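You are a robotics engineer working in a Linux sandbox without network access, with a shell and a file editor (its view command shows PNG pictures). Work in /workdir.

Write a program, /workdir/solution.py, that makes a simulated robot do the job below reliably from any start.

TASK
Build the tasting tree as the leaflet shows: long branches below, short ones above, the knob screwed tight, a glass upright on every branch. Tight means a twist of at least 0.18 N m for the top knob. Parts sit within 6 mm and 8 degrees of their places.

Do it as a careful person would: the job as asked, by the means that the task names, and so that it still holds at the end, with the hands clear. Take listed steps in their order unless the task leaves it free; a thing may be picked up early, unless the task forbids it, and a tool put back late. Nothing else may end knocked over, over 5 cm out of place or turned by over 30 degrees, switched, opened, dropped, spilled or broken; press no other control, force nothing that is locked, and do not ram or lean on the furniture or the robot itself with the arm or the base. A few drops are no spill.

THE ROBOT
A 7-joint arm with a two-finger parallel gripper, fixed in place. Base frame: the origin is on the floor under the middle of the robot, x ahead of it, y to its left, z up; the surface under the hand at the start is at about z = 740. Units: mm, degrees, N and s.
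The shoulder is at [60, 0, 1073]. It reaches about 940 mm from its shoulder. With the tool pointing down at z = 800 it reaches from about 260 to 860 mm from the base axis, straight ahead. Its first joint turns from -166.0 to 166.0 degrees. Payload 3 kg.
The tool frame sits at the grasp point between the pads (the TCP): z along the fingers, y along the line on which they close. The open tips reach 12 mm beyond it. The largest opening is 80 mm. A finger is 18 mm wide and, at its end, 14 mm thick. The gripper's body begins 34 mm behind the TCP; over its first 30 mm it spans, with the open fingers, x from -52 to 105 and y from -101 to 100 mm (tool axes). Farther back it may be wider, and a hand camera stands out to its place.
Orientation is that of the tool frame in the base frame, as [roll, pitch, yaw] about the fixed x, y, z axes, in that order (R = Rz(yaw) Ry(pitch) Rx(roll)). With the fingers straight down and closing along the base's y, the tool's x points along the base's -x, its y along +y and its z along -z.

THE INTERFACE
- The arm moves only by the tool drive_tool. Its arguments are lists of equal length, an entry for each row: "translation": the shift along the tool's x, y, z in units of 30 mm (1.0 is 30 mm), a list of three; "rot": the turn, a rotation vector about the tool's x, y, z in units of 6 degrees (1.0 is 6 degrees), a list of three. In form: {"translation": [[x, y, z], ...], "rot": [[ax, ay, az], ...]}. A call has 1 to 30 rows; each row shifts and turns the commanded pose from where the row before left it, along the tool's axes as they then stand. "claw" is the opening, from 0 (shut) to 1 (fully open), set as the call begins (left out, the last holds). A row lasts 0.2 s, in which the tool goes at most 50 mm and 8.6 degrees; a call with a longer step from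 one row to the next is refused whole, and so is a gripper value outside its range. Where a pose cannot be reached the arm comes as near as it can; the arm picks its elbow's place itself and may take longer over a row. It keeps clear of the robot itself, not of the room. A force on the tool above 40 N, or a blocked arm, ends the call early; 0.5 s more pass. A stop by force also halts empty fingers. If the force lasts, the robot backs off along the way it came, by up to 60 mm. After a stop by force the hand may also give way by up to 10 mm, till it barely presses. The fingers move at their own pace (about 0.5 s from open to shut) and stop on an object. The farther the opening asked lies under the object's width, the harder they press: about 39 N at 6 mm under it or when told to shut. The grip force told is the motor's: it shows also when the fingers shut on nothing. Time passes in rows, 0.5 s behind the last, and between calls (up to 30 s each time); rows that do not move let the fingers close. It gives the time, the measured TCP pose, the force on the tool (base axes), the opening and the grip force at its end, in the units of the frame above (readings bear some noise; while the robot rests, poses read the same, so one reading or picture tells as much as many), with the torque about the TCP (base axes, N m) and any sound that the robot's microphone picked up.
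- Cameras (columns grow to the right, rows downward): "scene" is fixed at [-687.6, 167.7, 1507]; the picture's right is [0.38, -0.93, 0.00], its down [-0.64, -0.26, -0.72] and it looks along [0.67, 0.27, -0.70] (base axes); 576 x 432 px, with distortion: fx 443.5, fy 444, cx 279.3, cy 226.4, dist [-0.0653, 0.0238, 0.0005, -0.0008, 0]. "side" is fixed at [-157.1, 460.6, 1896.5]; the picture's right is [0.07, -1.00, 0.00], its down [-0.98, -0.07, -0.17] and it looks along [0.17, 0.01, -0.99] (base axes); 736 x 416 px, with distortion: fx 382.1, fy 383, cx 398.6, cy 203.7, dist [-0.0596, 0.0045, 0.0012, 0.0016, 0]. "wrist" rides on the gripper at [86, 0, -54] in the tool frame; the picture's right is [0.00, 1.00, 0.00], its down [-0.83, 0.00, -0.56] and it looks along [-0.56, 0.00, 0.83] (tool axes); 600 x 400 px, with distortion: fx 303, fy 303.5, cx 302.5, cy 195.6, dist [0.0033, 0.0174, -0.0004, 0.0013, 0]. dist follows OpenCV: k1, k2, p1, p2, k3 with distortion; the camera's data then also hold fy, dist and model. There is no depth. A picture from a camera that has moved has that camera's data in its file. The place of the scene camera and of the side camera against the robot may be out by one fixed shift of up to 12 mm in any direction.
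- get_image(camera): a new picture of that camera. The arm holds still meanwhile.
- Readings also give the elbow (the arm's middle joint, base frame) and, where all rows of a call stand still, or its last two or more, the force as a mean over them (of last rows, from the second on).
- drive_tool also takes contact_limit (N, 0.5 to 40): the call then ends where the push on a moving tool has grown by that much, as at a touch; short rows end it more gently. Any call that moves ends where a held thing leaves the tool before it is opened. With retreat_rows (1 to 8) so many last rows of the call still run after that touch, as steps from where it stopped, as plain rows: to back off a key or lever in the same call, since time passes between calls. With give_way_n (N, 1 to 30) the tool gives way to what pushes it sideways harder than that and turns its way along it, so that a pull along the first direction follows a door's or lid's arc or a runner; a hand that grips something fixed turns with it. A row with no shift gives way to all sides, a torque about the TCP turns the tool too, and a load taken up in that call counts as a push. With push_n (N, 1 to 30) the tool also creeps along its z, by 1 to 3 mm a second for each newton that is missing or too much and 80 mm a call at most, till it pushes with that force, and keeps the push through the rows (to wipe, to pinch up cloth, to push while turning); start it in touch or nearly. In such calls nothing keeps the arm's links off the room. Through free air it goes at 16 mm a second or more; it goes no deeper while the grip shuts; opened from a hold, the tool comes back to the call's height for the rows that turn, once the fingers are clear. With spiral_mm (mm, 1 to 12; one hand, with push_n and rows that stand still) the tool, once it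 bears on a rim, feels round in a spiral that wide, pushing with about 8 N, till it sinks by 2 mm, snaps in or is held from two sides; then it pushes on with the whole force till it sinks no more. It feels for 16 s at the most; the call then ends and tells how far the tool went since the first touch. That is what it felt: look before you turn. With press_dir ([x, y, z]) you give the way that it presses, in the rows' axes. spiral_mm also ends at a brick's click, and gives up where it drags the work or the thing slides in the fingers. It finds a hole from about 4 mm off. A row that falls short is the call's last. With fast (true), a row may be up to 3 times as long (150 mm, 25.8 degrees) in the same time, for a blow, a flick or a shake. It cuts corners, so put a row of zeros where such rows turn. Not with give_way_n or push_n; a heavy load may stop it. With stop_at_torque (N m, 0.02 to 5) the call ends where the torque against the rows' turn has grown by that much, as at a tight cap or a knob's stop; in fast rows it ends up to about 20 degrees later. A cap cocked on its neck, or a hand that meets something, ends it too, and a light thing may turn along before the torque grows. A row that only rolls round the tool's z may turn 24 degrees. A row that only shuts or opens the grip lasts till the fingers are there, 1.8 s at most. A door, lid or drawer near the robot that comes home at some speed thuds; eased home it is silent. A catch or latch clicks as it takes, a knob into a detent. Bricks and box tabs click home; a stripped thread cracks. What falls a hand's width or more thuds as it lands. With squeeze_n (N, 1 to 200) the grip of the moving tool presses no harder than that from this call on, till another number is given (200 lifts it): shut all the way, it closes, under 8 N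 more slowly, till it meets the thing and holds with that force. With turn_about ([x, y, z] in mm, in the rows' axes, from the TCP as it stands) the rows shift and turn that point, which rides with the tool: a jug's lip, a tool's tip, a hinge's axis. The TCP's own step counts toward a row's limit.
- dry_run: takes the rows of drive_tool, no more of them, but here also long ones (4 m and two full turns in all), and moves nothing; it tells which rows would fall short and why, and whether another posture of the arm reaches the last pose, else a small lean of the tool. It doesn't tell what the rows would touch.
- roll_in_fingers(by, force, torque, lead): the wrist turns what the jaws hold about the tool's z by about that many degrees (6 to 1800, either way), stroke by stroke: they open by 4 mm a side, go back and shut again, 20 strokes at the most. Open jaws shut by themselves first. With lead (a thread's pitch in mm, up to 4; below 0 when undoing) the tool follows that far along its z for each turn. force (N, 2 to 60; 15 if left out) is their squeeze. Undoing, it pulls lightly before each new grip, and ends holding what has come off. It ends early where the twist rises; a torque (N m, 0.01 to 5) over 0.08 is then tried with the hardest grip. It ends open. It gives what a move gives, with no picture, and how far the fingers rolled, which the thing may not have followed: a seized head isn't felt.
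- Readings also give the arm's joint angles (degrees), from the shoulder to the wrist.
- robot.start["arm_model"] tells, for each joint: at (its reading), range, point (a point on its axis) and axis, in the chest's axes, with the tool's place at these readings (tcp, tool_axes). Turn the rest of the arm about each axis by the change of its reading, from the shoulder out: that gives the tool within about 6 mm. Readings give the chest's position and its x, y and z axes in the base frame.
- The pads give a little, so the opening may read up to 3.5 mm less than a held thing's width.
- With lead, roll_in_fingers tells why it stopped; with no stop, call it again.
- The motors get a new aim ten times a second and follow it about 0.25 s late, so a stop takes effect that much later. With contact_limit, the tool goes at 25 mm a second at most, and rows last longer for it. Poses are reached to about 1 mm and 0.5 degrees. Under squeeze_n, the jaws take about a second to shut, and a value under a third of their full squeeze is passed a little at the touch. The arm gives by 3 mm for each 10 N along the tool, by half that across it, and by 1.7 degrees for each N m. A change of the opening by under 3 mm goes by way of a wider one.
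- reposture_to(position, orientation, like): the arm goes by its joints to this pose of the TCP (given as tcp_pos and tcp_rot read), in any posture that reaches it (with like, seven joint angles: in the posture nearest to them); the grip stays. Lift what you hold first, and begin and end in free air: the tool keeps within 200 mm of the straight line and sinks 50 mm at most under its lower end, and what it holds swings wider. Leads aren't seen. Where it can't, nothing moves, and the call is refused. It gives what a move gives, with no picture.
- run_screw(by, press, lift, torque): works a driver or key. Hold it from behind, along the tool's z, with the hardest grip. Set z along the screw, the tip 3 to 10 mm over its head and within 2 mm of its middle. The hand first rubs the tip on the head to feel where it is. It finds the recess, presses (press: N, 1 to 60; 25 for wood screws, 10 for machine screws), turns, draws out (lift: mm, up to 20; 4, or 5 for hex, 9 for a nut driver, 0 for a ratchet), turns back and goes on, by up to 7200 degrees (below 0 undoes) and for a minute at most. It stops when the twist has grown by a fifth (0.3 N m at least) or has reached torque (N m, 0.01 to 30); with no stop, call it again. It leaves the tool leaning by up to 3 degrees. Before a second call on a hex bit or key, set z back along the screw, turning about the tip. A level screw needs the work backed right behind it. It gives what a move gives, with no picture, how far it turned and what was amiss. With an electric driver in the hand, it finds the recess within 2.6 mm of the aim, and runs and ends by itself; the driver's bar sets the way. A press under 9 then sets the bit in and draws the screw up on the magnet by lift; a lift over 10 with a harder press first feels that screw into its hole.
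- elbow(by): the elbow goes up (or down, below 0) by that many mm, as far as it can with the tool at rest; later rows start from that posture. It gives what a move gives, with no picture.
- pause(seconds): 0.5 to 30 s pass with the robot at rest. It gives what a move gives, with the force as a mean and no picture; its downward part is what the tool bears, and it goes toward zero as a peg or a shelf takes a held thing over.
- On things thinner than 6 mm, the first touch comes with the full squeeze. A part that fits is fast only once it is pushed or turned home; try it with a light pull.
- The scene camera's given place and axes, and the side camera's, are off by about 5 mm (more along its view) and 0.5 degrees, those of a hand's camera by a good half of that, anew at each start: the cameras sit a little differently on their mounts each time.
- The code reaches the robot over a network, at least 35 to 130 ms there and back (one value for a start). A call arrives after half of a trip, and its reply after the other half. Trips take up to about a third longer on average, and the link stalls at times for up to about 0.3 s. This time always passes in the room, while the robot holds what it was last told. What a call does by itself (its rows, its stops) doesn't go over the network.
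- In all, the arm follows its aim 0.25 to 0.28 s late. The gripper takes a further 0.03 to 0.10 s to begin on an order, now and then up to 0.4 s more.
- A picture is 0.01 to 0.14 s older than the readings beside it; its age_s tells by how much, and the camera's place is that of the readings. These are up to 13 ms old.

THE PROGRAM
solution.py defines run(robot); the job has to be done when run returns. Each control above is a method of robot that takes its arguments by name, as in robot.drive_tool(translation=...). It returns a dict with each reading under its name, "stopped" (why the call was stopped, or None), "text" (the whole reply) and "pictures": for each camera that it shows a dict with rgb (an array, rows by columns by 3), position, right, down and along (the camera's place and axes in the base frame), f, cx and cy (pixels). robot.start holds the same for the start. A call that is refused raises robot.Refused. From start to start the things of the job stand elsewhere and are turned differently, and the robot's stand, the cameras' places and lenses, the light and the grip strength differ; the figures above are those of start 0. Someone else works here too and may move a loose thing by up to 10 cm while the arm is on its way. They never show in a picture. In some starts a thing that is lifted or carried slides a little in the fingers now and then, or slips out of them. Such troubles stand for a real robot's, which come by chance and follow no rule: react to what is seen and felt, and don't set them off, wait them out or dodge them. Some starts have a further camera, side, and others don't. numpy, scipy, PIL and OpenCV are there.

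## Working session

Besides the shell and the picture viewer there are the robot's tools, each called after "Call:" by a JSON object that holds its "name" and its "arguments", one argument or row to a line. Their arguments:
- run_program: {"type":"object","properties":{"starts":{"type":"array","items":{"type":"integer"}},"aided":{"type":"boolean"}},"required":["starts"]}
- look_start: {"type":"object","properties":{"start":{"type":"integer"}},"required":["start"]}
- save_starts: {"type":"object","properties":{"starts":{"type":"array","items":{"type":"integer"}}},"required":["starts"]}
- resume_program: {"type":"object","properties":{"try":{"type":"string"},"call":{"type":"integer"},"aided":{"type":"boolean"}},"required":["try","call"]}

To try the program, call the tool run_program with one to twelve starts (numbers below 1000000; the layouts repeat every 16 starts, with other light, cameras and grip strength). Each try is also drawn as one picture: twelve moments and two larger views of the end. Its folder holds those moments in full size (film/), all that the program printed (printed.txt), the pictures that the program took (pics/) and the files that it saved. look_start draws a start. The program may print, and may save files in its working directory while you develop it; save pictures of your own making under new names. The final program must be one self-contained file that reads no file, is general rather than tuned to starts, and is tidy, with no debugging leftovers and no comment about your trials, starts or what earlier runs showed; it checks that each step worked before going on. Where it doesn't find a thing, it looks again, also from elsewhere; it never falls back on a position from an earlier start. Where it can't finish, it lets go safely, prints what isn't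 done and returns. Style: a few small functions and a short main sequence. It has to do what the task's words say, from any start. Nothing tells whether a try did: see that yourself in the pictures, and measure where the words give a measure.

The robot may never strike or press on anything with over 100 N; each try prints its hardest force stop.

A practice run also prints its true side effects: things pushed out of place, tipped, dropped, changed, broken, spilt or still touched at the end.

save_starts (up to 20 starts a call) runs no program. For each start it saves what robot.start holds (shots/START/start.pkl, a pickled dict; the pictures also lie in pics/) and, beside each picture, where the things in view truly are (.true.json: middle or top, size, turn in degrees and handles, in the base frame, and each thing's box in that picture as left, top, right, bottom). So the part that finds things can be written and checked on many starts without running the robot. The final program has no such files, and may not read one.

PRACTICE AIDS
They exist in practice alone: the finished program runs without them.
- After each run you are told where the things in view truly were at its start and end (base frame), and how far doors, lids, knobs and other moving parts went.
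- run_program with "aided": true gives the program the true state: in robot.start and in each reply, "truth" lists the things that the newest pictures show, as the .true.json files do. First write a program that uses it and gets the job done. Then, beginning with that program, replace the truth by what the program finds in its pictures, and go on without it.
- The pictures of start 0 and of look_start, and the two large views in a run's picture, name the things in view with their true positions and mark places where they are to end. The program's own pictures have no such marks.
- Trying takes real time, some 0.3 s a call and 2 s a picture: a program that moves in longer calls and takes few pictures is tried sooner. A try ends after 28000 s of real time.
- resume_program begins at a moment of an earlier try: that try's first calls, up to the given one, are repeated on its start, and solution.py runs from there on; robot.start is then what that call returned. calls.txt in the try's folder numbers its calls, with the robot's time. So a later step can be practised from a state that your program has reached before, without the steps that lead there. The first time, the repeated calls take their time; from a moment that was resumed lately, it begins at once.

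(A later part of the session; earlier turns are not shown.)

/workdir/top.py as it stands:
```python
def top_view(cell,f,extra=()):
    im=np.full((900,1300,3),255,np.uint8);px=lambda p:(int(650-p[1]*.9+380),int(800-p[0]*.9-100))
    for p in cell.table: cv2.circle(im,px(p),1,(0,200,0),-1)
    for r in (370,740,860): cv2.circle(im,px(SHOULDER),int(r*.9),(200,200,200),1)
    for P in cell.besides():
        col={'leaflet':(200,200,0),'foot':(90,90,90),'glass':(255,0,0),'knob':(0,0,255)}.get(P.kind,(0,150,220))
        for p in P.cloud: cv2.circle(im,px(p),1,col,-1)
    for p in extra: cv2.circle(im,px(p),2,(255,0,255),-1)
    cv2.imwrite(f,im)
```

```bash
cd /workdir; cat src/f_choose.py src/g_steps.py src/h_main.py
```

```text
# ---------------------------------------------------------------- choosing how to move a part

class Plan(NamedTuple):
    grip: np.ndarray   # the hand in the part's frame
    pick: np.ndarray   # the part's pose, in the like turn that goes with the grip
    index: int         # of the seat
    turn: np.ndarray   # of the part on that seat


def ranked(room, kind, poses, grip, top=LOW_TOP):
    """Costs, indices and turns of the poses at which a part can be held in a grip, the best first."""
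    options = [(room.cost(pose @ turn @ grip, top), index, turn)
               for index, pose in enumerate(poses) for turn in yaws(HANDLING[kind].turns)]
    return sorted((option for option in options if option[0] < np.inf), key=lambda option: option[0])


def upside_down(part):
    return part.kind == "knob" and tilt_of(part.pose) > 120


def grips_for(part):
    if upside_down(part):
        return UPSIDE_DOWN_GRIPS
    return LYING_GRIPS[part.kind] if part.kind in ROUND and tilt_of(part.pose) > 45 else HANDLING[part.kind].grips


def mounting_grips(part):
    """On the tree a branch needs the camera outside."""
    return [grip for grip in grips_for(part) if not (part.kind in DISH_AT and grip[0, 0] < 0)]


def make_plan(cell, part, seats, grips, loose):
    """The easiest way to bring a part to one of some seats that avoids the loose parts given."""
    room, options = Room([cell.leaflet, cell.tree] + loose, part.kind), []
    taken = [bool(loose) and Room(loose).gap_round(part.kind, seat) < 5 for seat in seats]
    for rank, grip in enumerate(grips):
        picks = ranked(room, part.kind, [part.pose], grip)
        puts = picks and [put for put in ranked(room, part.kind, seats, grip, HIGH_TOP) if not taken[put[1]]]
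        if puts:
            options.append((picks[0][0] + puts[0][0] + 6 * rank / len(grips), grip, picks, puts))
        if len(options) > 2 and min(option[0] for option in options) < 4:
            break
    cell.unwind()
    for _, grip, picks, puts in sorted(options, key=lambda option: option[0])[:8]:
        for _, _, turn in (picks[::2] + picks[1::2])[:8]:
            hand = part.pose @ turn @ grip
            fetch = cell.climb(backed(hand, HOVER), cell.level())[::-1] + [hand, at_height(hand, LOW_TOP)]
            if cell.arm.can_pass(fetch):
                for _, index, seated in puts[:6]:
                    goal = seats[index] @ seated @ grip
                    if cell.arm.can_pass([fetch[-1], at_height(goal, HIGH_TOP), goal, backed(goal, HOVER)]):
                        return Plan(grip, part.pose @ turn, index, seated)
                break
    return None


def blockers(part, plan, seat, loose):
    """The loose parts that are in the way of a plan."""
    rooms = [(other, Room([other], part.kind)) for other in loose]
    return [other for other, room in rooms if room.gap_round(part.kind, seat) < 5
            or room.cost(plan.pick @ plan.grip) + room.cost(seat @ plan.turn @ plan.grip) == np.inf]


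def crowded_out(cell, part, as_last=False):
    """Whether the tree would come too near a loose part, or leave no way to grip it as first or last of its kind."""
    places = list(itertools.chain(*cell.steps))
    own = [index for index, place in enumerate(places) if place.kind == part.kind]
    whole, then = (Part("foot", cell.tree.pose, tree_shape([(place.kind, place.seat) for place in some]))
                   for some in (places, places[:own[-1] + 1 if as_last else own[0]]))
    room = Room([cell.leaflet, then], part.kind)
    if Room([whole]).gap_round(part.kind, part.pose) < 6 or room.gap_over(part.kind, part.pose) < 6:
        return True
    return not any(room.cost(part.pose @ turn @ grip) < 35
                   for grip in mounting_grips(part) for turn in yaws(HANDLING[part.kind].turns))


def hemmed_in(cell, pose):
    """Whether the leaflet or the arm's reach would keep the hand from some place of a tree at this pose."""
    members = []
    for step in cell.steps:
        kind = step[0].kind
        room = Room([cell.leaflet, Part("foot", pose, tree_shape(members))], kind)
        hands = [turn @ grip for grip in mounting_grips(Part(kind, pose)) for turn in yaws(HANDLING[kind].turns)
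                 if grip[2, 2] < -0.85]
        for place in step:
            seat = raised(pose @ place.seat, HANDLING[kind].stop)
            if Room([cell.leaflet]).gap_over(kind, seat) < 3 or all(
                    room.cost(seat @ hand, HIGH_TOP) == np.inf for hand in hands):
                return True
        members += [(kind, place.seat) for place in step]
    return False


def can_grip(cell, part, foot):
    room = Room([cell.leaflet, Part("foot", foot)], part.kind)
    return any(ranked(room, part.kind, [part.pose], grip) for grip in grips_for(part))


def way_to_room(cell, stuck):
    """The shortest free shift of the bare foot that gives room for the tree and to grip some parts, or None."""
    room, foot = Room(cell.besides(cell.tree)), cell.tree.pose
    for way in sorted(mesh(120, 15.0), key=np.linalg.norm):
        if (all(room.gap_round("foot", shift(*way * t) @ foot) > 4 for t in (0.25, 0.5, 0.75, 1))
                and inset(cell, (foot[:3, 3] + way)[None, :2])[0] > 90
                and all(all(can_grip(cell, part, pose) for part in stuck) and not hemmed_in(cell, pose)
                        for pose in (shift(*way) @ foot, shift(*0.75 * way) @ foot))):
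            return way
    return None


def inset(cell, spots):
    """How far inside the table's edge some spots are."""
    edges = ConvexHull(cell.table[:, :2]).equations
    return -(spots @ edges[:, :2].T + edges[:, 2]).max(1)


def free_seats(cell, part, away_from=()):
    """Poses on a roomy spot of the table, well away from some points, from which the part is easy to fetch."""
    spots = cell.table[:, :2]
    radius, angle = np.hypot(*(spots - SHOULDER).T), bearing((spots - SHOULDER).T)
    room = KDTree(np.vstack([other.cloud[:, :2] for other in cell.besides(part)])).query(spots)[0]
    merit = np.minimum(room, 150) - 0.03 * np.hypot(*(spots - part.at[:2]).T) - 0.1 * np.abs(radius - 600)
    for point in (cell.tree.at, *away_from):
        merit -= np.maximum(270 - np.hypot(*(spots - point[:2]).T), 0)
    merit[(inset(cell, spots) < 75) | (radius < 370) | (radius > 740) | (angle > 118)] = -np.inf
    best = merit.argmax()
    if upside_down(part):
        return [shift(*cell.table[best], rz=turn) @ KNOB_ON_ITS_SIDE for turn in range(0, 360, 30)]
    if part.kind not in DISH_AT:
        return [shift(*cell.table[best])]
    middle = shift(-0.6 * DISH_AT[part.kind])
    return [shift(*cell.table[best], rz=angle[best] + turn) @ middle for turn in range(120, 361, 30)]
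# ---------------------------------------------------------------- handling parts

PITCH, TWIST, ROLL_FROM = 1.25, 0.26, 150.0


def check_hold(arm, kind):
    if abs(arm.opening - HANDLING[kind].width) > 4.5:
        raise Trouble("the %s is not between the fingers" % kind)


def check_grip(cell, view):
    """Takes the held part's pose in the fingers from a picture; it may have slid or swung there."""
    kind, rated = cell.held.kind, []
    check_hold(cell.arm, kind)
    shape = Shape([Placed(SHAPES[kind], inverse(cell.grip))])
    for search in (False, True):
        held = Part(kind, view.hand, shape)
        if search:
            shifts = mesh(12, 1.0, np.array([[0, 0, 1.0], view.hand[:3, 0] / 2])) - [0, 0, 9]
            scan(held, [view], [], shifts, [shift(ry=angle) for angle in range(-36, 37, 3)])
        fit(held, [view], play=(3, 0.5, 3, 0.5, 4, 1), reaches=(8, 6, 4, 3, 2))
        rated.append((support(held, [view])[0] - 0.03 * search, held.pose @ inverse(cell.grip)))
        if rated[0][0] > 0.6:
            break
    score, pose = max(rated, key=lambda pair: pair[0])
    trace("inhand", cell.held, Part(kind, pose), [view], [])  #dev
    if score < 0.35:
        raise Trouble("the %s is not seen in the fingers" % kind)
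    cell.held.pose, cell.grip = pose, inverse(pose) @ view.hand


def align(arm, goal):
    """Steps up to a pose till the hand stands there well."""
    for _ in range(3):
        if not arm.move(goal, 4.0, still=2, contact_limit=6):
            raise Trouble("the hand met something")
        if np.linalg.norm((arm.pose - goal)[:2, 3]) < 0.9:
            return


def reach_for(cell, part, grip):
    """Brings the open fingers round a part, after a look at it from close by; gives the hand's goal."""
    arm = cell.arm
    if not cell.travel(backed(part.pose @ grip, HOVER), claw=HANDLING[part.kind].opening / 80):
        raise Trouble("the %s is out of reach" % part.kind)
    views = [cell.look()]
    if not cell.refit(part, views) or part.kind in DISH_AT and is_other_length(part, views, cell.besides(part)):
        raise Trouble("the %s is not where it was" % part.kind)
    goal = part.pose @ grip
    if not arm.follow(glide(arm.aim, backed(goal, 35), 5.0, ease=False)
                      + glide(backed(goal, 35), goal, 5.0, ease=False) + [goal], contact_limit=4):
        raise Trouble("the hand met something on its way to the %s" % part.kind)
    return goal


def pick(cell, part, plan):
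    arm = cell.arm
    cell.doubted, part.pose = part, plan.pick
    goal = reach_for(cell, part, plan.grip)
    arm.rest(5, claw=0.0, squeeze_n=HANDLING[part.kind].squeeze)
    tell(cell, "shut", goal)  #dev
    check_hold(arm, part.kind)
    cell.loose.remove(part)
    cell.held, cell.grip, cell.origin = part, inverse(part.pose) @ arm.pose, goal
    cell.grip[:3, 3] -= cell.grip[:3, 1] * (cell.grip[:3, 1] @ (cell.grip - plan.grip)[:3, 3])
    if not arm.move(raised(arm.aim, 20), 5.0, contact_limit=8):
        cell.held = None
        raise Trouble("the %s did not come up" % part.kind)
    cell.doubted = None
    check_hold(arm, part.kind)


def back_off(arm):
    arm.follow(glide(arm.aim, backed(arm.aim, 20), 5.0, ease=False)
               + glide(backed(arm.aim, 20), backed(arm.aim, HOVER), 15.0))


def release(cell):
    cell.arm.rest(4, claw=HANDLING[cell.held.kind].opening / 80)
    cell.held = None
    back_off(cell.arm)


def set_down(cell, goal):
    """Stands the held part on the table, where the hand's pose for that is about known."""
    arm = cell.arm
    if not cell.travel(raised(goal, 85)):
        raise Trouble("the place for the %s is out of reach" % cell.held.kind)
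    if arm.move(raised(goal, 8), 5.0, contact_limit=4):
        arm.move(raised(goal, -8), 1.5, contact_limit=3)
    tell(cell, "set down", goal)  #dev
    release(cell)


def park(cell, part, away_from=()):
    """Puts a loose part on a free spot of the table; tells whether there was a way to do that."""
    seats = free_seats(cell, part, away_from)
    plan = make_plan(cell, part, seats, grips_for(part), [p for p in cell.loose if p is not part])
    if plan is None or part.parked > 1:
        return False
    print("Moving a %s to a free spot." % part.kind)
    pick(cell, part, plan)
    seat = seats[plan.index] @ plan.turn
    if part.fallen:
        check_grip(cell, cell.look_from(raised(seat @ cell.grip, 85)))
    set_down(cell, seat @ cell.grip)
    part.pose, part.fallen, part.parked = seat, tilt_of(seat) > 45, part.parked + 1
    cell.loose.append(part)
    if not cell.refit(part, [cell.look()]):
        raise Trouble("the %s did not stay where it was put" % part.kind)
    return True


def shift_foot(cell, way):
    """Carries the bare foot by its rod, just off the table."""
    arm, foot, grip = cell.arm, cell.tree, HANDLING["foot"].grips[0]
    options = ranked(Room(cell.besides(foot), "foot"), "foot", [foot.pose], grip)
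    if not options:
        raise Trouble("the foot cannot be gripped")
    print("Moving the foot to where the tree has room.")
    start = reach_for(cell, foot, options[0][2] @ grip)
    arm.rest(5, claw=0.0, squeeze_n=200)
    check_hold(arm, "foot")
    end = shift(*way) @ start
    if arm.follow(glide(start, raised(start, 12), 2.0) + [shift(*way * t) @ raised(start, 12)
                                                          for t in np.linspace(0, 1, 20)]):
        tell(cell, "carried", end)  #dev
        arm.move(raised(end, -5), 1.5, contact_limit=12)
    tell(cell, "foot down", end)  #dev
    arm.rest(4, claw=HANDLING["foot"].opening / 80)
    back_off(arm)
    foot.pose = shift(*way) @ foot.pose
    cell.inspect()


def look_at_tree(cell, hand):
    """From beside the pose, where the held part hides little, checks the grip and the tree's place."""
    room = Room([cell.leaflet])
    sides = [within_reach(at_height(hand, cell.level()) @ shift(y=side)) for side in (-125, 125)]
    view = cell.look_from(min(sides, key=lambda side: room.cost(side) + distance(side, cell.arm.aim) / 100))
    check_grip(cell, view)
    known = cell.tree.pose
    if not cell.refit(cell.tree, [view], 8.0):
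        raise Trouble("the tree is not where it was")
    if distance(cell.tree.pose, known) < 2 and abs(turn_of(inverse(known) @ cell.tree.pose)[2]) < 1.5:
        cell.tree.pose = known


def push_home(cell, seat):
    """Pushes the held part down, feeling for the hole where it gets no farther; tells whether it is home."""
    arm, kind = cell.arm, cell.held.kind
    way, height, spirals = HANDLING[kind], np.inf, 0 if kind == "glass" else 2

    def way_left():
        return (arm.pose @ inverse(cell.grip) - seat)[2, 3] - way.stop

    for limit in (4, 6, 6, 6, 6, 6):
        upright = seat @ shift(ry=-0.7 * (kind in DISH_AT))
        upright[:3, 3] = (arm.aim @ inverse(cell.grip))[:3, 3]
        end = raised(upright, seat[2, 3] + way.stop - 4 - upright[2, 3])
        poses = glide(upright @ cell.grip, end @ cell.grip, way.creep, ease=False)
        arm.follow(poses + poses[-1:], give_way_n=1, contact_limit=limit)
        tell(cell, "pushed", seat @ cell.grip)  #dev
        check_hold(arm, kind)
        stuck = way_left() > height - 1.5
        if way_left() < (min(4.5, (way.entry - way.stop) / 2) if stuck else 2.2):
            return True
        if stuck and not spirals:
            return False
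        if stuck:
            spirals -= 1
            arm.rest(5, 1.0, push_n=4, spiral_mm=4, press_dir=(-arm.aim[2, :3]).tolist())
            tell(cell, "spiral", seat @ cell.grip)  #dev
        height = way_left()
        if height < 2.2:
            return True
    return False


def has_swung(cell):
    """Whether a held branch has turned in the fingers instead of going into its socket."""
    if cell.held.kind in DISH_AT:
        check_grip(cell, cell.look())
    return cell.held.kind in DISH_AT and tilt_of(cell.held.pose) > 7


def lower(cell, seat):
    """Brings the held part down on its seat, or else up again; tells whether it is home."""
    arm, kind = cell.arm, cell.held.kind
    entry = HANDLING[kind].entry
    if Room([cell.leaflet, cell.tree], kind).gap(raised(seat @ cell.grip, HANDLING[kind].stop)) <= 0:
        raise Trouble("the %s has moved too far in the fingers" % kind)
    if not cell.travel(raised(seat @ cell.grip, max(cell.level() - (seat @ cell.grip)[2, 3], entry + 8))):
        raise Trouble("the place of the %s is out of reach" % kind)
    if not arm.move(raised(seat @ cell.grip, entry + 8), 5.0, contact_limit=5):
        raise Trouble("the %s met something over the tree" % kind)
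    view = cell.look()
    check_grip(cell, view)
    print("  tree under the hand %.2f/%d" % support(cell.tree, [view], [cell.held]))  #dev
    if support(cell.tree, [view], [cell.held])[0] < 0.25:
        raise Trouble("the tree is not under the hand")
    align(arm, raised(seat @ cell.grip, entry + 4))
    if push_home(cell, seat) and not has_swung(cell):
        return True
    arm.move(raised(arm.aim, seat[2, 3] + entry + 8 - (arm.aim @ inverse(cell.grip))[2, 3]), 3.0)
    return False


def mount(cell, part, place, plan):
    """Fetches a part, puts it in its place on the tree, and checks that it sits there."""
    pick(cell, part, plan)
    for _ in range(3):
        look_at_tree(cell, cell.tree.pose @ place.seat @ plan.turn @ cell.grip)
        if lower(cell, cell.tree.pose @ place.seat @ plan.turn):
            release(cell)
            if not cell.check(place, [cell.look()]):
                raise Trouble("the %s does not sit in its place" % part.kind)
            return
    raise Trouble("the %s would not go in" % part.kind)


def takes_twist(arm):
    """Whether the knob, turned slowly in the hardest grip, stands up to the twist that counts as tight."""
    arm.rest(5, 1.0, claw=0.0, squeeze_n=200)
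    check_hold(arm, "knob")
    start = arm.pose  #dev
    print("  torque", arm.reply["torque"])  #dev
    arm.follow([arm.aim @ shift(rz=0.4 * row) for row in range(1, 31)], stop_at_torque=TWIST)
    print("  twist", arm.reply["torque"], arm.reply["stopped"], six(inverse(start) @ arm.pose), arm.reply["text"][-200:])  #dev
    return "torque" in (arm.reply["stopped"] or "")


def roll_tight(cell):
    """Starts the gripped knob on its thread, and rolls it down; tells whether it has become tight."""
    arm = cell.arm
    arm.follow([arm.aim @ shift(rz=min(7.5 * row, 60)) for row in range(1, 11)], 1.0, push_n=4, stop_at_torque=0.1)
    for _ in range(6):
        tell(cell, "roll", cell.tree.pose)  #dev
        arm.note(cell.robot.roll_in_fingers(by=1080, force=15, lead=PITCH, torque=TWIST))
        tell(cell, "roll end", cell.tree.pose)  #dev
        why = arm.reply["stopped"]
        if why and "twist" not in why:
            return False
        if why and takes_twist(arm):
            return True
    return False


def tighten(cell, place):
    """Screws down the knob that stands on the stud, and checks that it has gone down."""
    arm, seat = cell.arm, raised(cell.tree.pose @ place.seat, KNOB_TRAVEL)
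    goal = hand_at((seat @ HANDLING["knob"].grips[0])[:3, 3], azimuth(seat) + ROLL_FROM)
    cell.unwind(ROLL_FROM)
    if not cell.travel(backed(goal, 40), claw=0.6):
        raise Trouble("the knob on the tree is out of reach")
    if not cell.check(place, [cell.look()]):
        raise Trouble("the knob is not on the stud")
    align(arm, goal)
    arm.rest(5, claw=0.0, squeeze_n=200)
    check_hold(arm, "knob")
    cell.tight = roll_tight(cell)
    tell(cell, "rolled", cell.tree.pose)  #dev
    arm.rest(4, 1.0, claw=0.55)
    back_off(arm)
    if not (cell.check(place, [cell.look()]) and cell.tight):
        raise Trouble("the knob is not screwed down tight")
# ---------------------------------------------------------------- the job

MOST_SETBACKS = 6


def make_way(cell, part, seats, grips):
    """Parks a loose part that is in the way of bringing this one to some seats; tells whether one was moved."""
    plan, others = make_plan(cell, part, seats, grips, []), [p for p in cell.loose if p is not part]
    return bool(plan) and any(park(cell, other, (part.at, seats[plan.index][:3, 3]))
                              for other in blockers(part, plan, seats[plan.index], others))


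def clear_away(cell, part):
    """Parks a part, and before it what is in the way of that; tells whether it was moved."""
    while not park(cell, part):
        if not make_way(cell, part, free_seats(cell, part), grips_for(part)):
            return False
    return True


def advance(cell):
    """Puts the next part on the tree, or else clears the way for it."""
    places = cell.due()
    kind = places[0].kind
    seats = [raised(cell.tree.pose @ place.seat, HANDLING[kind].stop) for place in places]
    parts = sorted((part for part in cell.loose if part.kind == kind), key=lambda p: distance(p.pose, cell.tree.pose))
    urgent = [part for part in parts if len(parts) > 1 and crowded_out(cell, part, as_last=True)]
    if any(clear_away(cell, part) for part in urgent[1:]):
        return
    for part in sorted(parts, key=lambda part: part not in urgent):
        plan = make_plan(cell, part, seats, mounting_grips(part), [p for p in cell.loose if p is not part])
        if plan:
            mount(cell, part, places[plan.index], plan)
        if plan or part in urgent and clear_away(cell, part):
            return
    if not any(make_way(cell, part, seats, mounting_grips(part)) or clear_away(cell, part) for part in parts):
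        raise Trouble("found no %s that can be brought to the tree" % kind)


def clear_hand(cell):
    """Puts back what is still in the hand, opens it, and lifts it clear."""
    arm = cell.arm
    arm.rest(5)
    if cell.held and arm.opening > 3:
        set_down(cell, cell.origin)
    cell.held = None
    arm.rest(3, claw=min(arm.opening + 10, 80) / 80)
    arm.follow(legs(cell.climb(arm.aim, cell.level())))


def make_room(cell):
    """Stands up fallen parts, and moves what the tree would grow over, or the foot if the tree has no room."""
    for part in list(cell.loose):
        if part.fallen or crowded_out(cell, part):
            clear_away(cell, part)
    stuck = [part for part in cell.loose if crowded_out(cell, part) and not can_grip(cell, part, cell.tree.pose)]
    if not cell.places(True) and (stuck or hemmed_in(cell, cell.tree.pose)):
        way = way_to_room(cell, stuck)
        if way is not None:
            shift_foot(cell, way)
            make_room(cell)


def build(cell):
    """Looks at everything afresh, does the steps that are left, and inspects the tree."""
    clear_hand(cell)
    cell.unwind()
    cell.survey()
    cell.doubted = None
    print([p.kind[0] for p in cell.loose])  #dev
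    make_room(cell)
    while cell.due():
        save(cell)  #dev
        knob = next((place for place in cell.places(True) if place.kind == "knob"), None)
        if knob and not cell.tight:
            tighten(cell, knob)
        else:
            advance(cell)
    cell.inspect()
    if cell.due():
        raise Trouble("a glass is no longer in its place")


def give_up(cell):
    try:
        clear_hand(cell)
    except (Trouble, cell.robot.Refused) as trouble:
        print("The hand could not be cleared: %s." % trouble)
    left = collections.Counter(place.kind for place in cell.places(False))
    notes = ["%d x %s not in place" % (count, kind) for kind, count in left.items()]
    print("Not done: %s." % ("; ".join(notes + ["the knob is not tight"] * (not cell.tight)) or "the last inspection"))


def run(robot):
    robot = devlog.Rec(robot)  #dev
    cell, setbacks = Cell(robot), collections.Counter()
    while max(setbacks.values(), default=0) < MOST_SETBACKS:
        try:
            build(cell)
            print("The tree is built, with the knob tight and a glass on every branch.")
            return
        except (Trouble, robot.Refused) as trouble:
            print("Setback: %s." % trouble)
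            setbacks[len(cell.places(True))] += 1
    give_up(cell)
```

```bash
cd /workdir; cat devtail.py devlog.py jl.py d2.py x_map.py; tail -60 runs/032_start46/printed.txt | cut -c1-220
```

```text
"dev helpers, exec'd after the sources"
import sys,pickle,os,time
sys.path.insert(0,'/workdir')
import devlog
np.set_printoptions(precision=2,suppress=True,linewidth=170)
CELL=[None]
T0=time.time()
def save(cell,name=None):
    name=name or 'p%d'%len(cell.places(True));P=[p for p in [cell.leaflet,cell.tree,cell.held]+cell.loose]
    pickle.dump(dict(st={k:getattr(cell,k) for k in('drift','mount','table','grip','origin')},parts=[p and (p.kind,p.pose) for p in P],places=[p.pose for s in cell.steps for p in s],aim=cell.arm.aim),open(name+'.ck','wb'))
    print('CK',name,'call',cell.robot.n,'t',cell.arm.reply['clock'],'real',round(time.time()-T0))
def trace(tag,part,trial,views,others):
    sc=support(trial,views,others);print(f'  {tag} {part.kind} #{SHOT[0]}',six(inverse(part.pose)@trial.pose),f'{sc[0]:.2f}/{sc[1]}');shot(views[-1],[trial],others)
def six(p): return np.r_[p[:3,3],turn_of(p)]
def tell(cell,tag,ref=None):
    r=cell.arm.reply;a=cell.arm
    print(tag,'t',r['clock'],'F',a.force,'w',r['gripper_width'],'' if ref is None else np.r_[(a.pose-ref)[:3,3],turn_of(inverse(ref)@a.pose)],(r['stopped'] or '')[11:50],{k[:150]:v for k,v in r.items() if k not in KNOWN and not k.startswith('stopped in')} or '')
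KNOWN={'clock','tcp_pos','tcp_rot','wrist_force','torque','gripper_width','gripper_force','joint angles','elbow','stopped','text','pictures','truth','mean force','chest position','chest axes','stops so far',"joints allow a turn about the tool's z of"}
SHOT=[0]
def shot(view,parts,others=None):
    im=(255*(view.lens['rgb'][:,:,::-1]/255.)**.7).astype(np.uint8).copy()
    for p in parts:
        for u in view.outline(p,parts if others is None else others)[1]: cv2.circle(im,tuple(np.round(u*16).astype(int).tolist()),8,(255,0,255),-1,cv2.LINE_AA,4)
    cv2.imwrite('shot%03d.jpg'%SHOT[0],im);SHOT[0]+=1
"""Development only: records every call of a run so that it can be replayed offline."""
import pickle,time
class Rec:
    def __init__(s,robot):
        s._r=robot;s.start=robot.start;s.Refused=robot.Refused;s._f=open('log.pkl','wb');pickle.dump(('start',{},robot.start),s._f);s.n=0
    def __getattr__(s,name):
        def call(**kw):
            try: r=getattr(s._r,name)(**kw)
            except s.Refused as e:
                pickle.dump((name,kw,e.args),s._f);s._f.flush();raise
            s.n+=1;s.last=r;pickle.dump((name,kw,r),s._f);s._f.flush();return r
        return call
def load(d):
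    out=[]
    with open(d+'/log.pkl','rb') as f:
        while True:
            try: out.append(pickle.load(f))
            except EOFError: return out
class End(BaseException): pass
class Replay:
    class Refused(Exception): pass
    def __init__(s,d):
        s.log=load(d);s.start=s.log[0][2];s.n=0
    def __getattr__(s,name):
        def call(**kw):
            s.n+=1
            if s.n>=len(s.log): raise End('log over')
            n,k,r=s.log[s.n]
            if n!=name: raise End(f'diverged at {s.n}: {name} instead of {n}')
            if isinstance(r,tuple): raise s.Refused(*r)
            return r
        return call
"joint log: jl.py dir a b"
exec(open('/workdir/lib.py').read())
import sys
L=devlog.load(sys.argv[1]);a,b=int(sys.argv[2]),int(sys.argv[3]);aim=None
for i,(n,k,r) in enumerate(L):
    if not a<=i<=b: continue
    if n=='get_image': print(i,'img');continue
    if n=='dry_run': print(i,'dry',len(k['rot']),r['text'][:330].replace('\n',' | ') if isinstance(r,dict) else r);continue
    if not isinstance(r,dict): print(i,n,r);continue
    p=pose_of(r)
    print(i,n[:5],len(k.get('rot',[])),'t',r['clock'],'az %.0f r %.0f z %.0f turn %.0f tilt %.0f'%(azimuth(p),radius_of(p),p[2,3],wrist_turn(p),180-tilt_of(p)),np.round(r['joint angles']).astype(int),r['wrist_force'],(r['stopped'] or '')[:70],{x:y for x,y in r.items() if 'short' in x or 'limit' in x} or '')
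import sys;a=sys.argv[1:];sys.argv=['x'];__name__='x'
exec(open('/workdir/sim.py').read());exec(open('/workdir/top.py').read());exec(open('/workdir/ik.py').read())
P_=builtins.print
for d in a:
    c=load_ck(d);c.arm.can_pass=lambda g:True;c.unwind=lambda *a:None
    pl=c.due();kind=pl[0].kind;seats=[raised(c.tree.pose@p.seat,HANDLING[kind].stop) for p in pl]
    P_(d,kind,'foot',c.tree.at,[(round(azimuth(s)),round(radius_of(s)),round(wrap(bearing(s[:3,0])-azimuth(s)))) for s in seats],[(p.kind,crowded_out(c,p)) for p in c.loose if crowded_out(c,p)])
    for part in c.loose:
        if part.kind==kind:
            others=[p for p in c.loose if p is not part]
            for loose in (others,[]):
              room=Room([c.leaflet,c.tree]+loose,part.kind)
              P_(part.at,'picks',[min([round(o[0]) for o in ranked(room,part.kind,[part.pose],g)],default='-') for g in mounting_grips(part)],'\n   puts',[min([round(o[0]) for o in ranked(room,part.kind,seats,g,HIGH_TOP)],default='-') for g in mounting_grips(part)])
            P_('plan',make_plan(c,part,seats,mounting_grips(part),others) is not None)
import re
def run(robot):
    arm=Arm(robot);res={}
    P=lambda az,r,z,turn,lean=0: hand_at(apply(shift(*SHOULDER,rz=az),[r,0,z]),az+turn,lean)
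    arm.straighten(P(85,520,1090,45))
    AZ=list(range(95,146,5))
    for turn,lean in ((45,0),(-40,0),(170,0)):
        for r in (390,460,530,600,680,760):
            line=[]
            for z in (765,825,890,960,1035,1110):
                poses=[arm.aim,P(85,r,z,turn,lean)]+[P(a,r,z,turn,lean) for a in AZ]
                t=robot.dry_run(**rows_between(poses))['text']
                m=re.search(r'row (\d+): ([^;]*)',t)
                line.append('ok     ' if not m else '%3d %s'%(([85]+AZ)[int(m.group(1))-1],'bod' if 'body' in m.group(2) else 'oth'))
                res[turn,r,z]=t
            print(turn,r,' | '.join(line),[round(apply(forearm_of(P(110,r,z,turn))[0],[FOREARM_LENGTH,0,0])[2]) for z in (765,825,890,960,1035,1110)],flush=True)
    pickle.dump(res,open('res.pkl','wb'))
  inhand long branch #16 [0.4  0.01 0.7  0.01 0.32 0.09] 0.67/185
  tree under the hand 0.65/228
pushed t 177.6 F [0.3 0.6 0.5] w 7.8 [ 0.08  0.33  1.52 -0.14  0.55 -0.15] row 22: the force on the tool changed b 
  inhand long branch #17 [ 0.07  0.15  0.2  -0.03 -0.25 -0.09] 0.68/185
  refit long branch #18 [ 0.19 -0.    0.39  0.03  0.95  0.04] 0.69/225
CK p2 call 73 t 182.2 real 295
  refit long branch #19 [-1.97 -0.99  0.    0.    0.    2.86] 0.80/260
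  kinds long branch dict_values([np.float64(130.9118612192536), np.float64(110.77158704252848)])
shut t 196.2 F [ 0.08 -0.12  0.06] w 7.5 [-0.25  0.15  0.42  0.02  0.1   0.11]  
  inhand long branch #20 [-0.3  -0.02 -0.64 -0.11  0.05 -0.22] 0.61/185
  refit foot #21 [0.31 0.36 0.   0.   0.   0.25] 0.71/765
  inhand long branch #22 [ 0.38 -0.54  0.99  0.14  0.    0.53] 0.65/187
  tree under the hand 0.66/228
pushed t 214.9 F [ 0.9 -0.9  1.4] w 7.5 [-0.05 -0.38 18.61 -0.09  0.54 -0.12] row 7: the force on the tool changed by 
pushed t 216.5 F [ 1.4  0.3 -0.2] w 7.5 [ 0.35 -0.08 17.81 -0.11  0.14 -0.22] row 5: the force on the tool changed by 
spiral t 236.1 F [0.19 0.35 2.53] w 7.5 [-1.05  0.32  0.31 -0.54 -0.75 -2.58]  {'the tool went since the first touch': [-2.0, 0.6, -0.6]}
  inhand long branch #23 [-0.55  0.84  0.47  0.12  0.71 -0.35] 0.66/189
  refit long branch #24 [-0.31  0.41  1.1   0.05  1.17  0.21] 0.71/244
CK p3 call 101 t 241.2 real 390
  unwind [ 23. -10.  55. 122.   9.  64. -52.] 247.9 [ 76.  -6.   4. 122.   1.  63. -45.] 250.3
Setback: found no long branch that can be brought to the tree.
  refit foot #25 [-0.58 -0.54  0.    0.    0.    0.18] 0.72/3668
  refit foot #26 [ 0.51  0.25  0.    0.    0.   -0.08] 0.72/4003
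  refit long branch #27 [-0.36 -0.31 -0.29 -0.05  0.98  2.96] -0.01/865
['s', 's', 's', 'l', 's', 'k', 'h', 's', 'g', 'g', 'g', 'g', 'g', 'g', 'g', 'g']
CK p3 call 154 t 296.6 real 511
Moving a long branch to a free spot.
  fell short 75 75 [143.8, -11.7, -29.7, 154.4, -9.4, 35.9, -68.1]
Setback: the long branch is out of reach.
  refit foot #28 [-0.37 -0.22  0.    0.    0.   -0.02] 0.72/3697
  refit foot #29 [0.37 0.21 0.   0.   0.   0.02] 0.71/3968
  refit long branch #30 [-0.55 -1.72 -0.44 -0.01  0.54  3.69] -0.01/874
  fallen long branch #31 [  77.43   25.9   -16.05   -0.71   -1.36 -162.84] 0.69/865
['s', 's', 's', 's', 'k', 'h', 's', 'g', 'g', 'g', 'g', 'g', 'g', 'g', 'g', 'l']
CK p3 call 228 t 431.9 real 791
Setback: found no long branch that can be brought to the tree.
  refit foot #32 [-0.49 -0.38  0.    0.    0.    0.  ] 0.72/3700
  refit foot #33 [0.5  0.34 0.   0.   0.   0.05] 0.72/3994
  refit long branch #34 [ 2.64  2.21  0.19 -0.03  0.17  3.33] -0.01/869
['s', 's', 's', 'l', 's', 'k', 'h', 's', 'g', 'g', 'g', 'g', 'g', 'g', 'g', 'g']
CK p3 call 280 t 516.4 real 890
Moving a long branch to a free spot.
  fell short 75 75 [143.6, -11.7, -29.3, 154.4, -9.4, 36.4, -67.8]
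Setback: the long branch is out of reach.
  refit foot #35 [-0.97 -0.1   0.    0.    0.    0.05] 0.72/3633
  refit foot #36 [ 1.09  0.19  0.    0.    0.   -0.05] 0.72/3988
  refit long branch #37 [3.41 0.47 0.06 0.03 0.66 4.35] -0.01/889
  fallen long branch #38 [  77.26   26.1   -16.04   -0.61   -1.33 -162.95] 0.69/863
['s', 's', 's', 's', 'k', 'h', 's', 'g', 'g', 'g', 'g', 'g', 'g', 'g', 'g', 'l']
CK p3 call 354 t 649.8 real 1216
Setback: found no long branch that can be brought to the tree.
  refit foot #39 [-0.73 -0.13  0.    0.    0.   -0.1 ] 0.73/3621
  refit foot #40 [0.64 0.19 0.   0.   0.   0.08] 0.72/3992
  refit long branch #41 [-1.03 -1.15 -0.56 -0.03  0.24  2.92] -0.01/862
['s', 's', 's', 'l', 's', 'k', 'h', 's', 'g', 'g', 'g', 'g', 'g', 'g', 'g', 'g']
CK p3 call 406 t 731.7 real 1327
Moving a long branch to a free spot.
  fell short 75 75 [144.4, -11.8, -30.1, 154.3, -10.0, 36.5, -67.9]
Setback: the long branch is out of reach.
Not done: 1 x long branch not in place; 1 x sleeve not in place; 1 x hub not in place; 1 x knob not in place; 4 x short branch not in place; 8 x glass not in place; the knob is not tight.
```

```bash
cd /workdir; python jl.py runs/032_start46 98 122 | cut -c1-420; echo; python jl.py runs/032_start46 152 185 | cut -c1-420; python d2.py runs/032_start46/p3.ck
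```

```text
98 img
99 drive 4 t 238.4 az 80 r 598 z 815 turn 173 tilt 11 [  39   47   46  105  -38   57 -150] [0.0, 0.6, 0.1]  
100 drive 11 t 241.2 az 80 r 607 z 872 turn 173 tilt 11 [  37   43   50  103  -34   63 -153] [-0.8, -0.7, 1.0]  
101 img
102 drive 27 t 247.9 az 80 r 520 z 1090 turn 45 tilt 0 [ 23 -10  55 122   9  64 -52] [0.1, 0.8, -0.3]  
103 repos 0 t 250.3 az 80 r 520 z 1090 turn 45 tilt 0 [ 76  -6   4 122   1  63 -45] [-0.7, 0.5, -1.1]  
104 dry 7 would fall short: row 4, 5, 6, 7 (row 4: the arm would meet the robot's body; short by 109.0 mm and 14.0 degrees; another posture of the arm reaches the last pose)
105 dry 7 would fall short: row 4, 5, 6, 7 (row 4: the arm would meet the robot's body; short by 74.0 mm and 8.0 degrees; another posture of the arm reaches the last pose)
106 dry 7 would fall short: row 4, 5, 6, 7 (row 4: the arm would meet the robot's body; short by 186.0 mm and 25.0 degrees; another posture of the arm reaches the last pose)
107 dry 7 would fall short: row 4, 5, 6, 7 (row 4: the arm would meet the robot's body; short by 115.0 mm and 15.0 degrees; another posture of the arm reaches the last pose)
108 dry 8 would fall short: row 5, 6, 7, 8 (row 5: the arm would meet the robot's body; short by 196.0 mm and 25.0 degrees; another posture of the arm reaches the last pose)
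109 dry 8 would fall short: row 4, 5, 6, 7, 8 (row 4: the arm would meet the robot's body; short by 10.0 mm and 7.0 degrees; another posture of the arm reaches the last pose)
110 dry 8 would fall short: row 4, 5, 6, 7, 8 (row 4: the arm would meet the robot's body; short by 9.0 mm and 6.0 degrees; another posture of the arm reaches the last pose)
111 dry 7 would fall short: row 4, 5, 6, 7 (row 4: the arm would meet the robot's body; short by 69.0 mm and 8.0 degrees; another posture of the arm reaches the last pose)
112 dry 7 would fall short: row 4, 5, 6, 7 (row 4: the arm would meet the robot's body; short by 109.0 mm and 14.0 degrees; another posture of the arm reaches the last pose)
113 dry 7 would fall short: row 4, 5, 6, 7 (row 4: the arm would meet the robot's body; short by 74.0 mm and 8.0 degrees; another posture of the arm reaches the last pose)
114 dry 7 would fall short: row 4, 5, 6, 7 (row 4: the arm would meet the robot's body; short by 186.0 mm and 25.0 degrees; another posture of the arm reaches the last pose)
115 dry 7 would fall short: row 4, 5, 6, 7 (row 4: the arm would meet the robot's body; short by 115.0 mm and 15.0 degrees; another posture of the arm reaches the last pose)
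116 dry 8 would fall short: row 5, 6, 7, 8 (row 5: the arm would meet the robot's body; short by 196.0 mm and 25.0 degrees; another posture of the arm reaches the last pose)
117 dry 8 would fall short: row 4, 5, 6, 7, 8 (row 4: the arm would meet the robot's body; short by 10.0 mm and 7.0 degrees; another posture of the arm reaches the last pose)
118 dry 8 would fall short: row 4, 5, 6, 7, 8 (row 4: the arm would meet the robot's body; short by 9.0 mm and 6.0 degrees; another posture of the arm reaches the last pose)
119 dry 7 would fall short: row 4, 5, 6, 7 (row 4: the arm would meet the robot's body; short by 69.0 mm and 8.0 degrees; another posture of the arm reaches the last pose)
120 dry 6 would fall short: row 3, 4, 5, 6 (row 3: the arm would meet the robot's body; short by 58.0 mm and 7.0 degrees; another posture of the arm reaches the last pose)
121 dry 6 would fall short: row 3, 4, 5, 6 (row 3: the arm would meet the robot's body; short by 36.0 mm and 2.0 degrees; another posture of the arm reaches the last pose)
122 dry 6 would fall short: row 3, 4, 5, 6 (row 3: the arm would meet the robot's body; short by 61.0 mm and 7.0 degrees; another posture of the arm reaches the last pose)

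152 img
153 drive 15 t 296.6 az 80 r 535 z 971 turn -78 tilt 25 [ 72   9   1 122  27  60  55] [-0.3, 0.1, -0.3]  
154 img
155 dry 6 would fall short: row 3, 4, 5, 6 (row 3: the arm would meet the robot's body; short by 121.0 mm and 15.0 degrees; another posture of the arm reaches the last pose)
156 dry 6 would fall short: row 3, 4, 5, 6 (row 3: the arm would meet the robot's body; short by 61.0 mm and 7.0 degrees; another posture of the arm reaches the last pose)
157 dry 6 would fall short: row 3, 4, 5, 6 (row 3: the arm would meet the robot's body; short by 188.0 mm and 25.0 degrees; another posture of the arm reaches the last pose)
158 dry 6 would fall short: row 3, 4, 5, 6 (row 3: the arm would meet the robot's body; short by 113.0 mm and 15.0 degrees; another posture of the arm reaches the last pose)
159 dry 6 would fall short: row 3, 4, 5, 6 (row 3: the arm would meet the robot's body; short by 192.0 mm and 25.0 degrees; another posture of the arm reaches the last pose)
160 dry 6 would fall short: row 2, 3, 4, 5, 6 (row 2: the arm would meet the robot's body; short by 14.0 mm and 4.0 degrees; another posture of the arm reaches the last pose)
161 dry 6 would fall short: row 2, 3, 4, 5, 6 (row 2: the arm would meet the robot's body; short by 9.0 mm and 3.0 degrees; another posture of the arm reaches the last pose)
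162 dry 6 would fall short: row 3, 4, 5, 6 (row 3: the arm would meet the robot's body; short by 58.0 mm and 7.0 degrees; another posture of the arm reaches the last pose)
163 dry 6 would fall short: row 3, 4, 5, 6 (row 3: the arm would meet the robot's body; short by 121.0 mm and 15.0 degrees; another posture of the arm reaches the last pose)
164 dry 6 would fall short: row 3, 4, 5, 6 (row 3: the arm would meet the robot's body; short by 61.0 mm and 7.0 degrees; another posture of the arm reaches the last pose)
165 dry 6 would fall short: row 3, 4, 5, 6 (row 3: the arm would meet the robot's body; short by 188.0 mm and 25.0 degrees; another posture of the arm reaches the last pose)
166 dry 6 would fall short: row 3, 4, 5, 6 (row 3: the arm would meet the robot's body; short by 113.0 mm and 15.0 degrees; another posture of the arm reaches the last pose)
167 dry 6 would fall short: row 3, 4, 5, 6 (row 3: the arm would meet the robot's body; short by 192.0 mm and 25.0 degrees; another posture of the arm reaches the last pose)
168 dry 6 would fall short: row 2, 3, 4, 5, 6 (row 2: the arm would meet the robot's body; short by 14.0 mm and 4.0 degrees; another posture of the arm reaches the last pose)
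169 dry 6 would fall short: row 2, 3, 4, 5, 6 (row 2: the arm would meet the robot's body; short by 9.0 mm and 3.0 degrees; another posture of the arm reaches the last pose)
170 dry 6 would fall short: row 3, 4, 5, 6 (row 3: the arm would meet the robot's body; short by 58.0 mm and 7.0 degrees; another posture of the arm reaches the last pose)
171 dry 9 every row is in reach
172 dry 10 every row is in reach
173 drive 21 t 328.2 az 104 r 435 z 959 turn 39 tilt 6 [ 85  -8  20 145  -1  47 -37] [-0.6, -0.1, -0.2]  
174 drive 20 t 332.2 az 116 r 405 z 928 turn 75 tilt 0 [144 -12 -30 154  -9  36 -68] [-0.2, 0.1, -0.7]  
175 drive 20 t 334.9 az 115 r 403 z 932 turn 75 tilt 0 [140 -12 -26 154  -9  37 -68] [-0.2, 0.2, -0.3]  
176 drive 5 t 336.5 az 115 r 403 z 932 turn 75 tilt 0 [140 -12 -26 154  -9  37 -68] [-0.3, -0.2, 0.1]  
177 drive 3 t 337.9 az 115 r 403 z 932 turn 75 tilt 0 [140 -12 -26 154  -9  37 -68] [-0.8, 0.7, 0.2]  
178 drive 6 t 339.6 az 111 r 403 z 954 turn 75 tilt 0 [136 -16 -26 154 -10  41 -67] [0.5, -0.4, 0.0]  
179 drive 14 t 343.3 az 110 r 496 z 1185 turn 0 tilt 17 [126  -1 -16 100   0  97   0] [0.5, -0.1, -0.5]  
180 img
181 drive 8 t 345.7 az 85 r 495 z 1184 turn -0 tilt 17 [109   0 -24 100   0  98   0] [0.6, 0.4, 0.6]  
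182 img
183 drive 8 t 348.1 az 60 r 496 z 1187 turn 0 tilt 17 [ 93   0 -32  99   0  98   0] [-0.2, -0.3, 0.3]  
184 img
185 drive 8 t 350.6 az 35 r 495 z 1186 turn -0 tilt 17 [ 77  -1 -42 100   0  98   0] [-0.6, 0.1, -0.2]  
runs/032_start46/p3.ck long branch foot [139.27 526.47 740.58] [(84, 536, 78)] []
[-113.77  354.47  740.58] picks [10, 11, 10, 13, 10, 16, 31, '-', '-', '-', '-', 11, 12, 11, 13, 11, 13, 11, '-', '-', '-', '-', 9, 10, 9, 11, 12, 12, '-', '-', '-', '-', '-'] 
   puts [17, 8, '-', 8, '-', 8, '-', 9, '-', '-', '-', 8, 8, '-', 8, '-', 8, '-', 8, '-', 44, '-', '-', '-', '-', 15, '-', 14, '-', 12, '-', '-', '-']
[-113.77  354.47  740.58] picks [10, 11, 10, 13, 10, 16, 11, '-', 16, '-', '-', 11, 12, 11, 13, 11, 13, 11, '-', 11, '-', '-', 9, 10, 9, 11, 9, 12, 9, '-', 9, '-', '-'] 
   puts [17, 8, '-', 8, '-', 8, '-', 8, '-', 8, '-', 8, 8, '-', 8, '-', 8, '-', 8, '-', 8, '-', '-', '-', '-', 15, '-', 14, '-', 12, '-', 9, '-']
plan True
```

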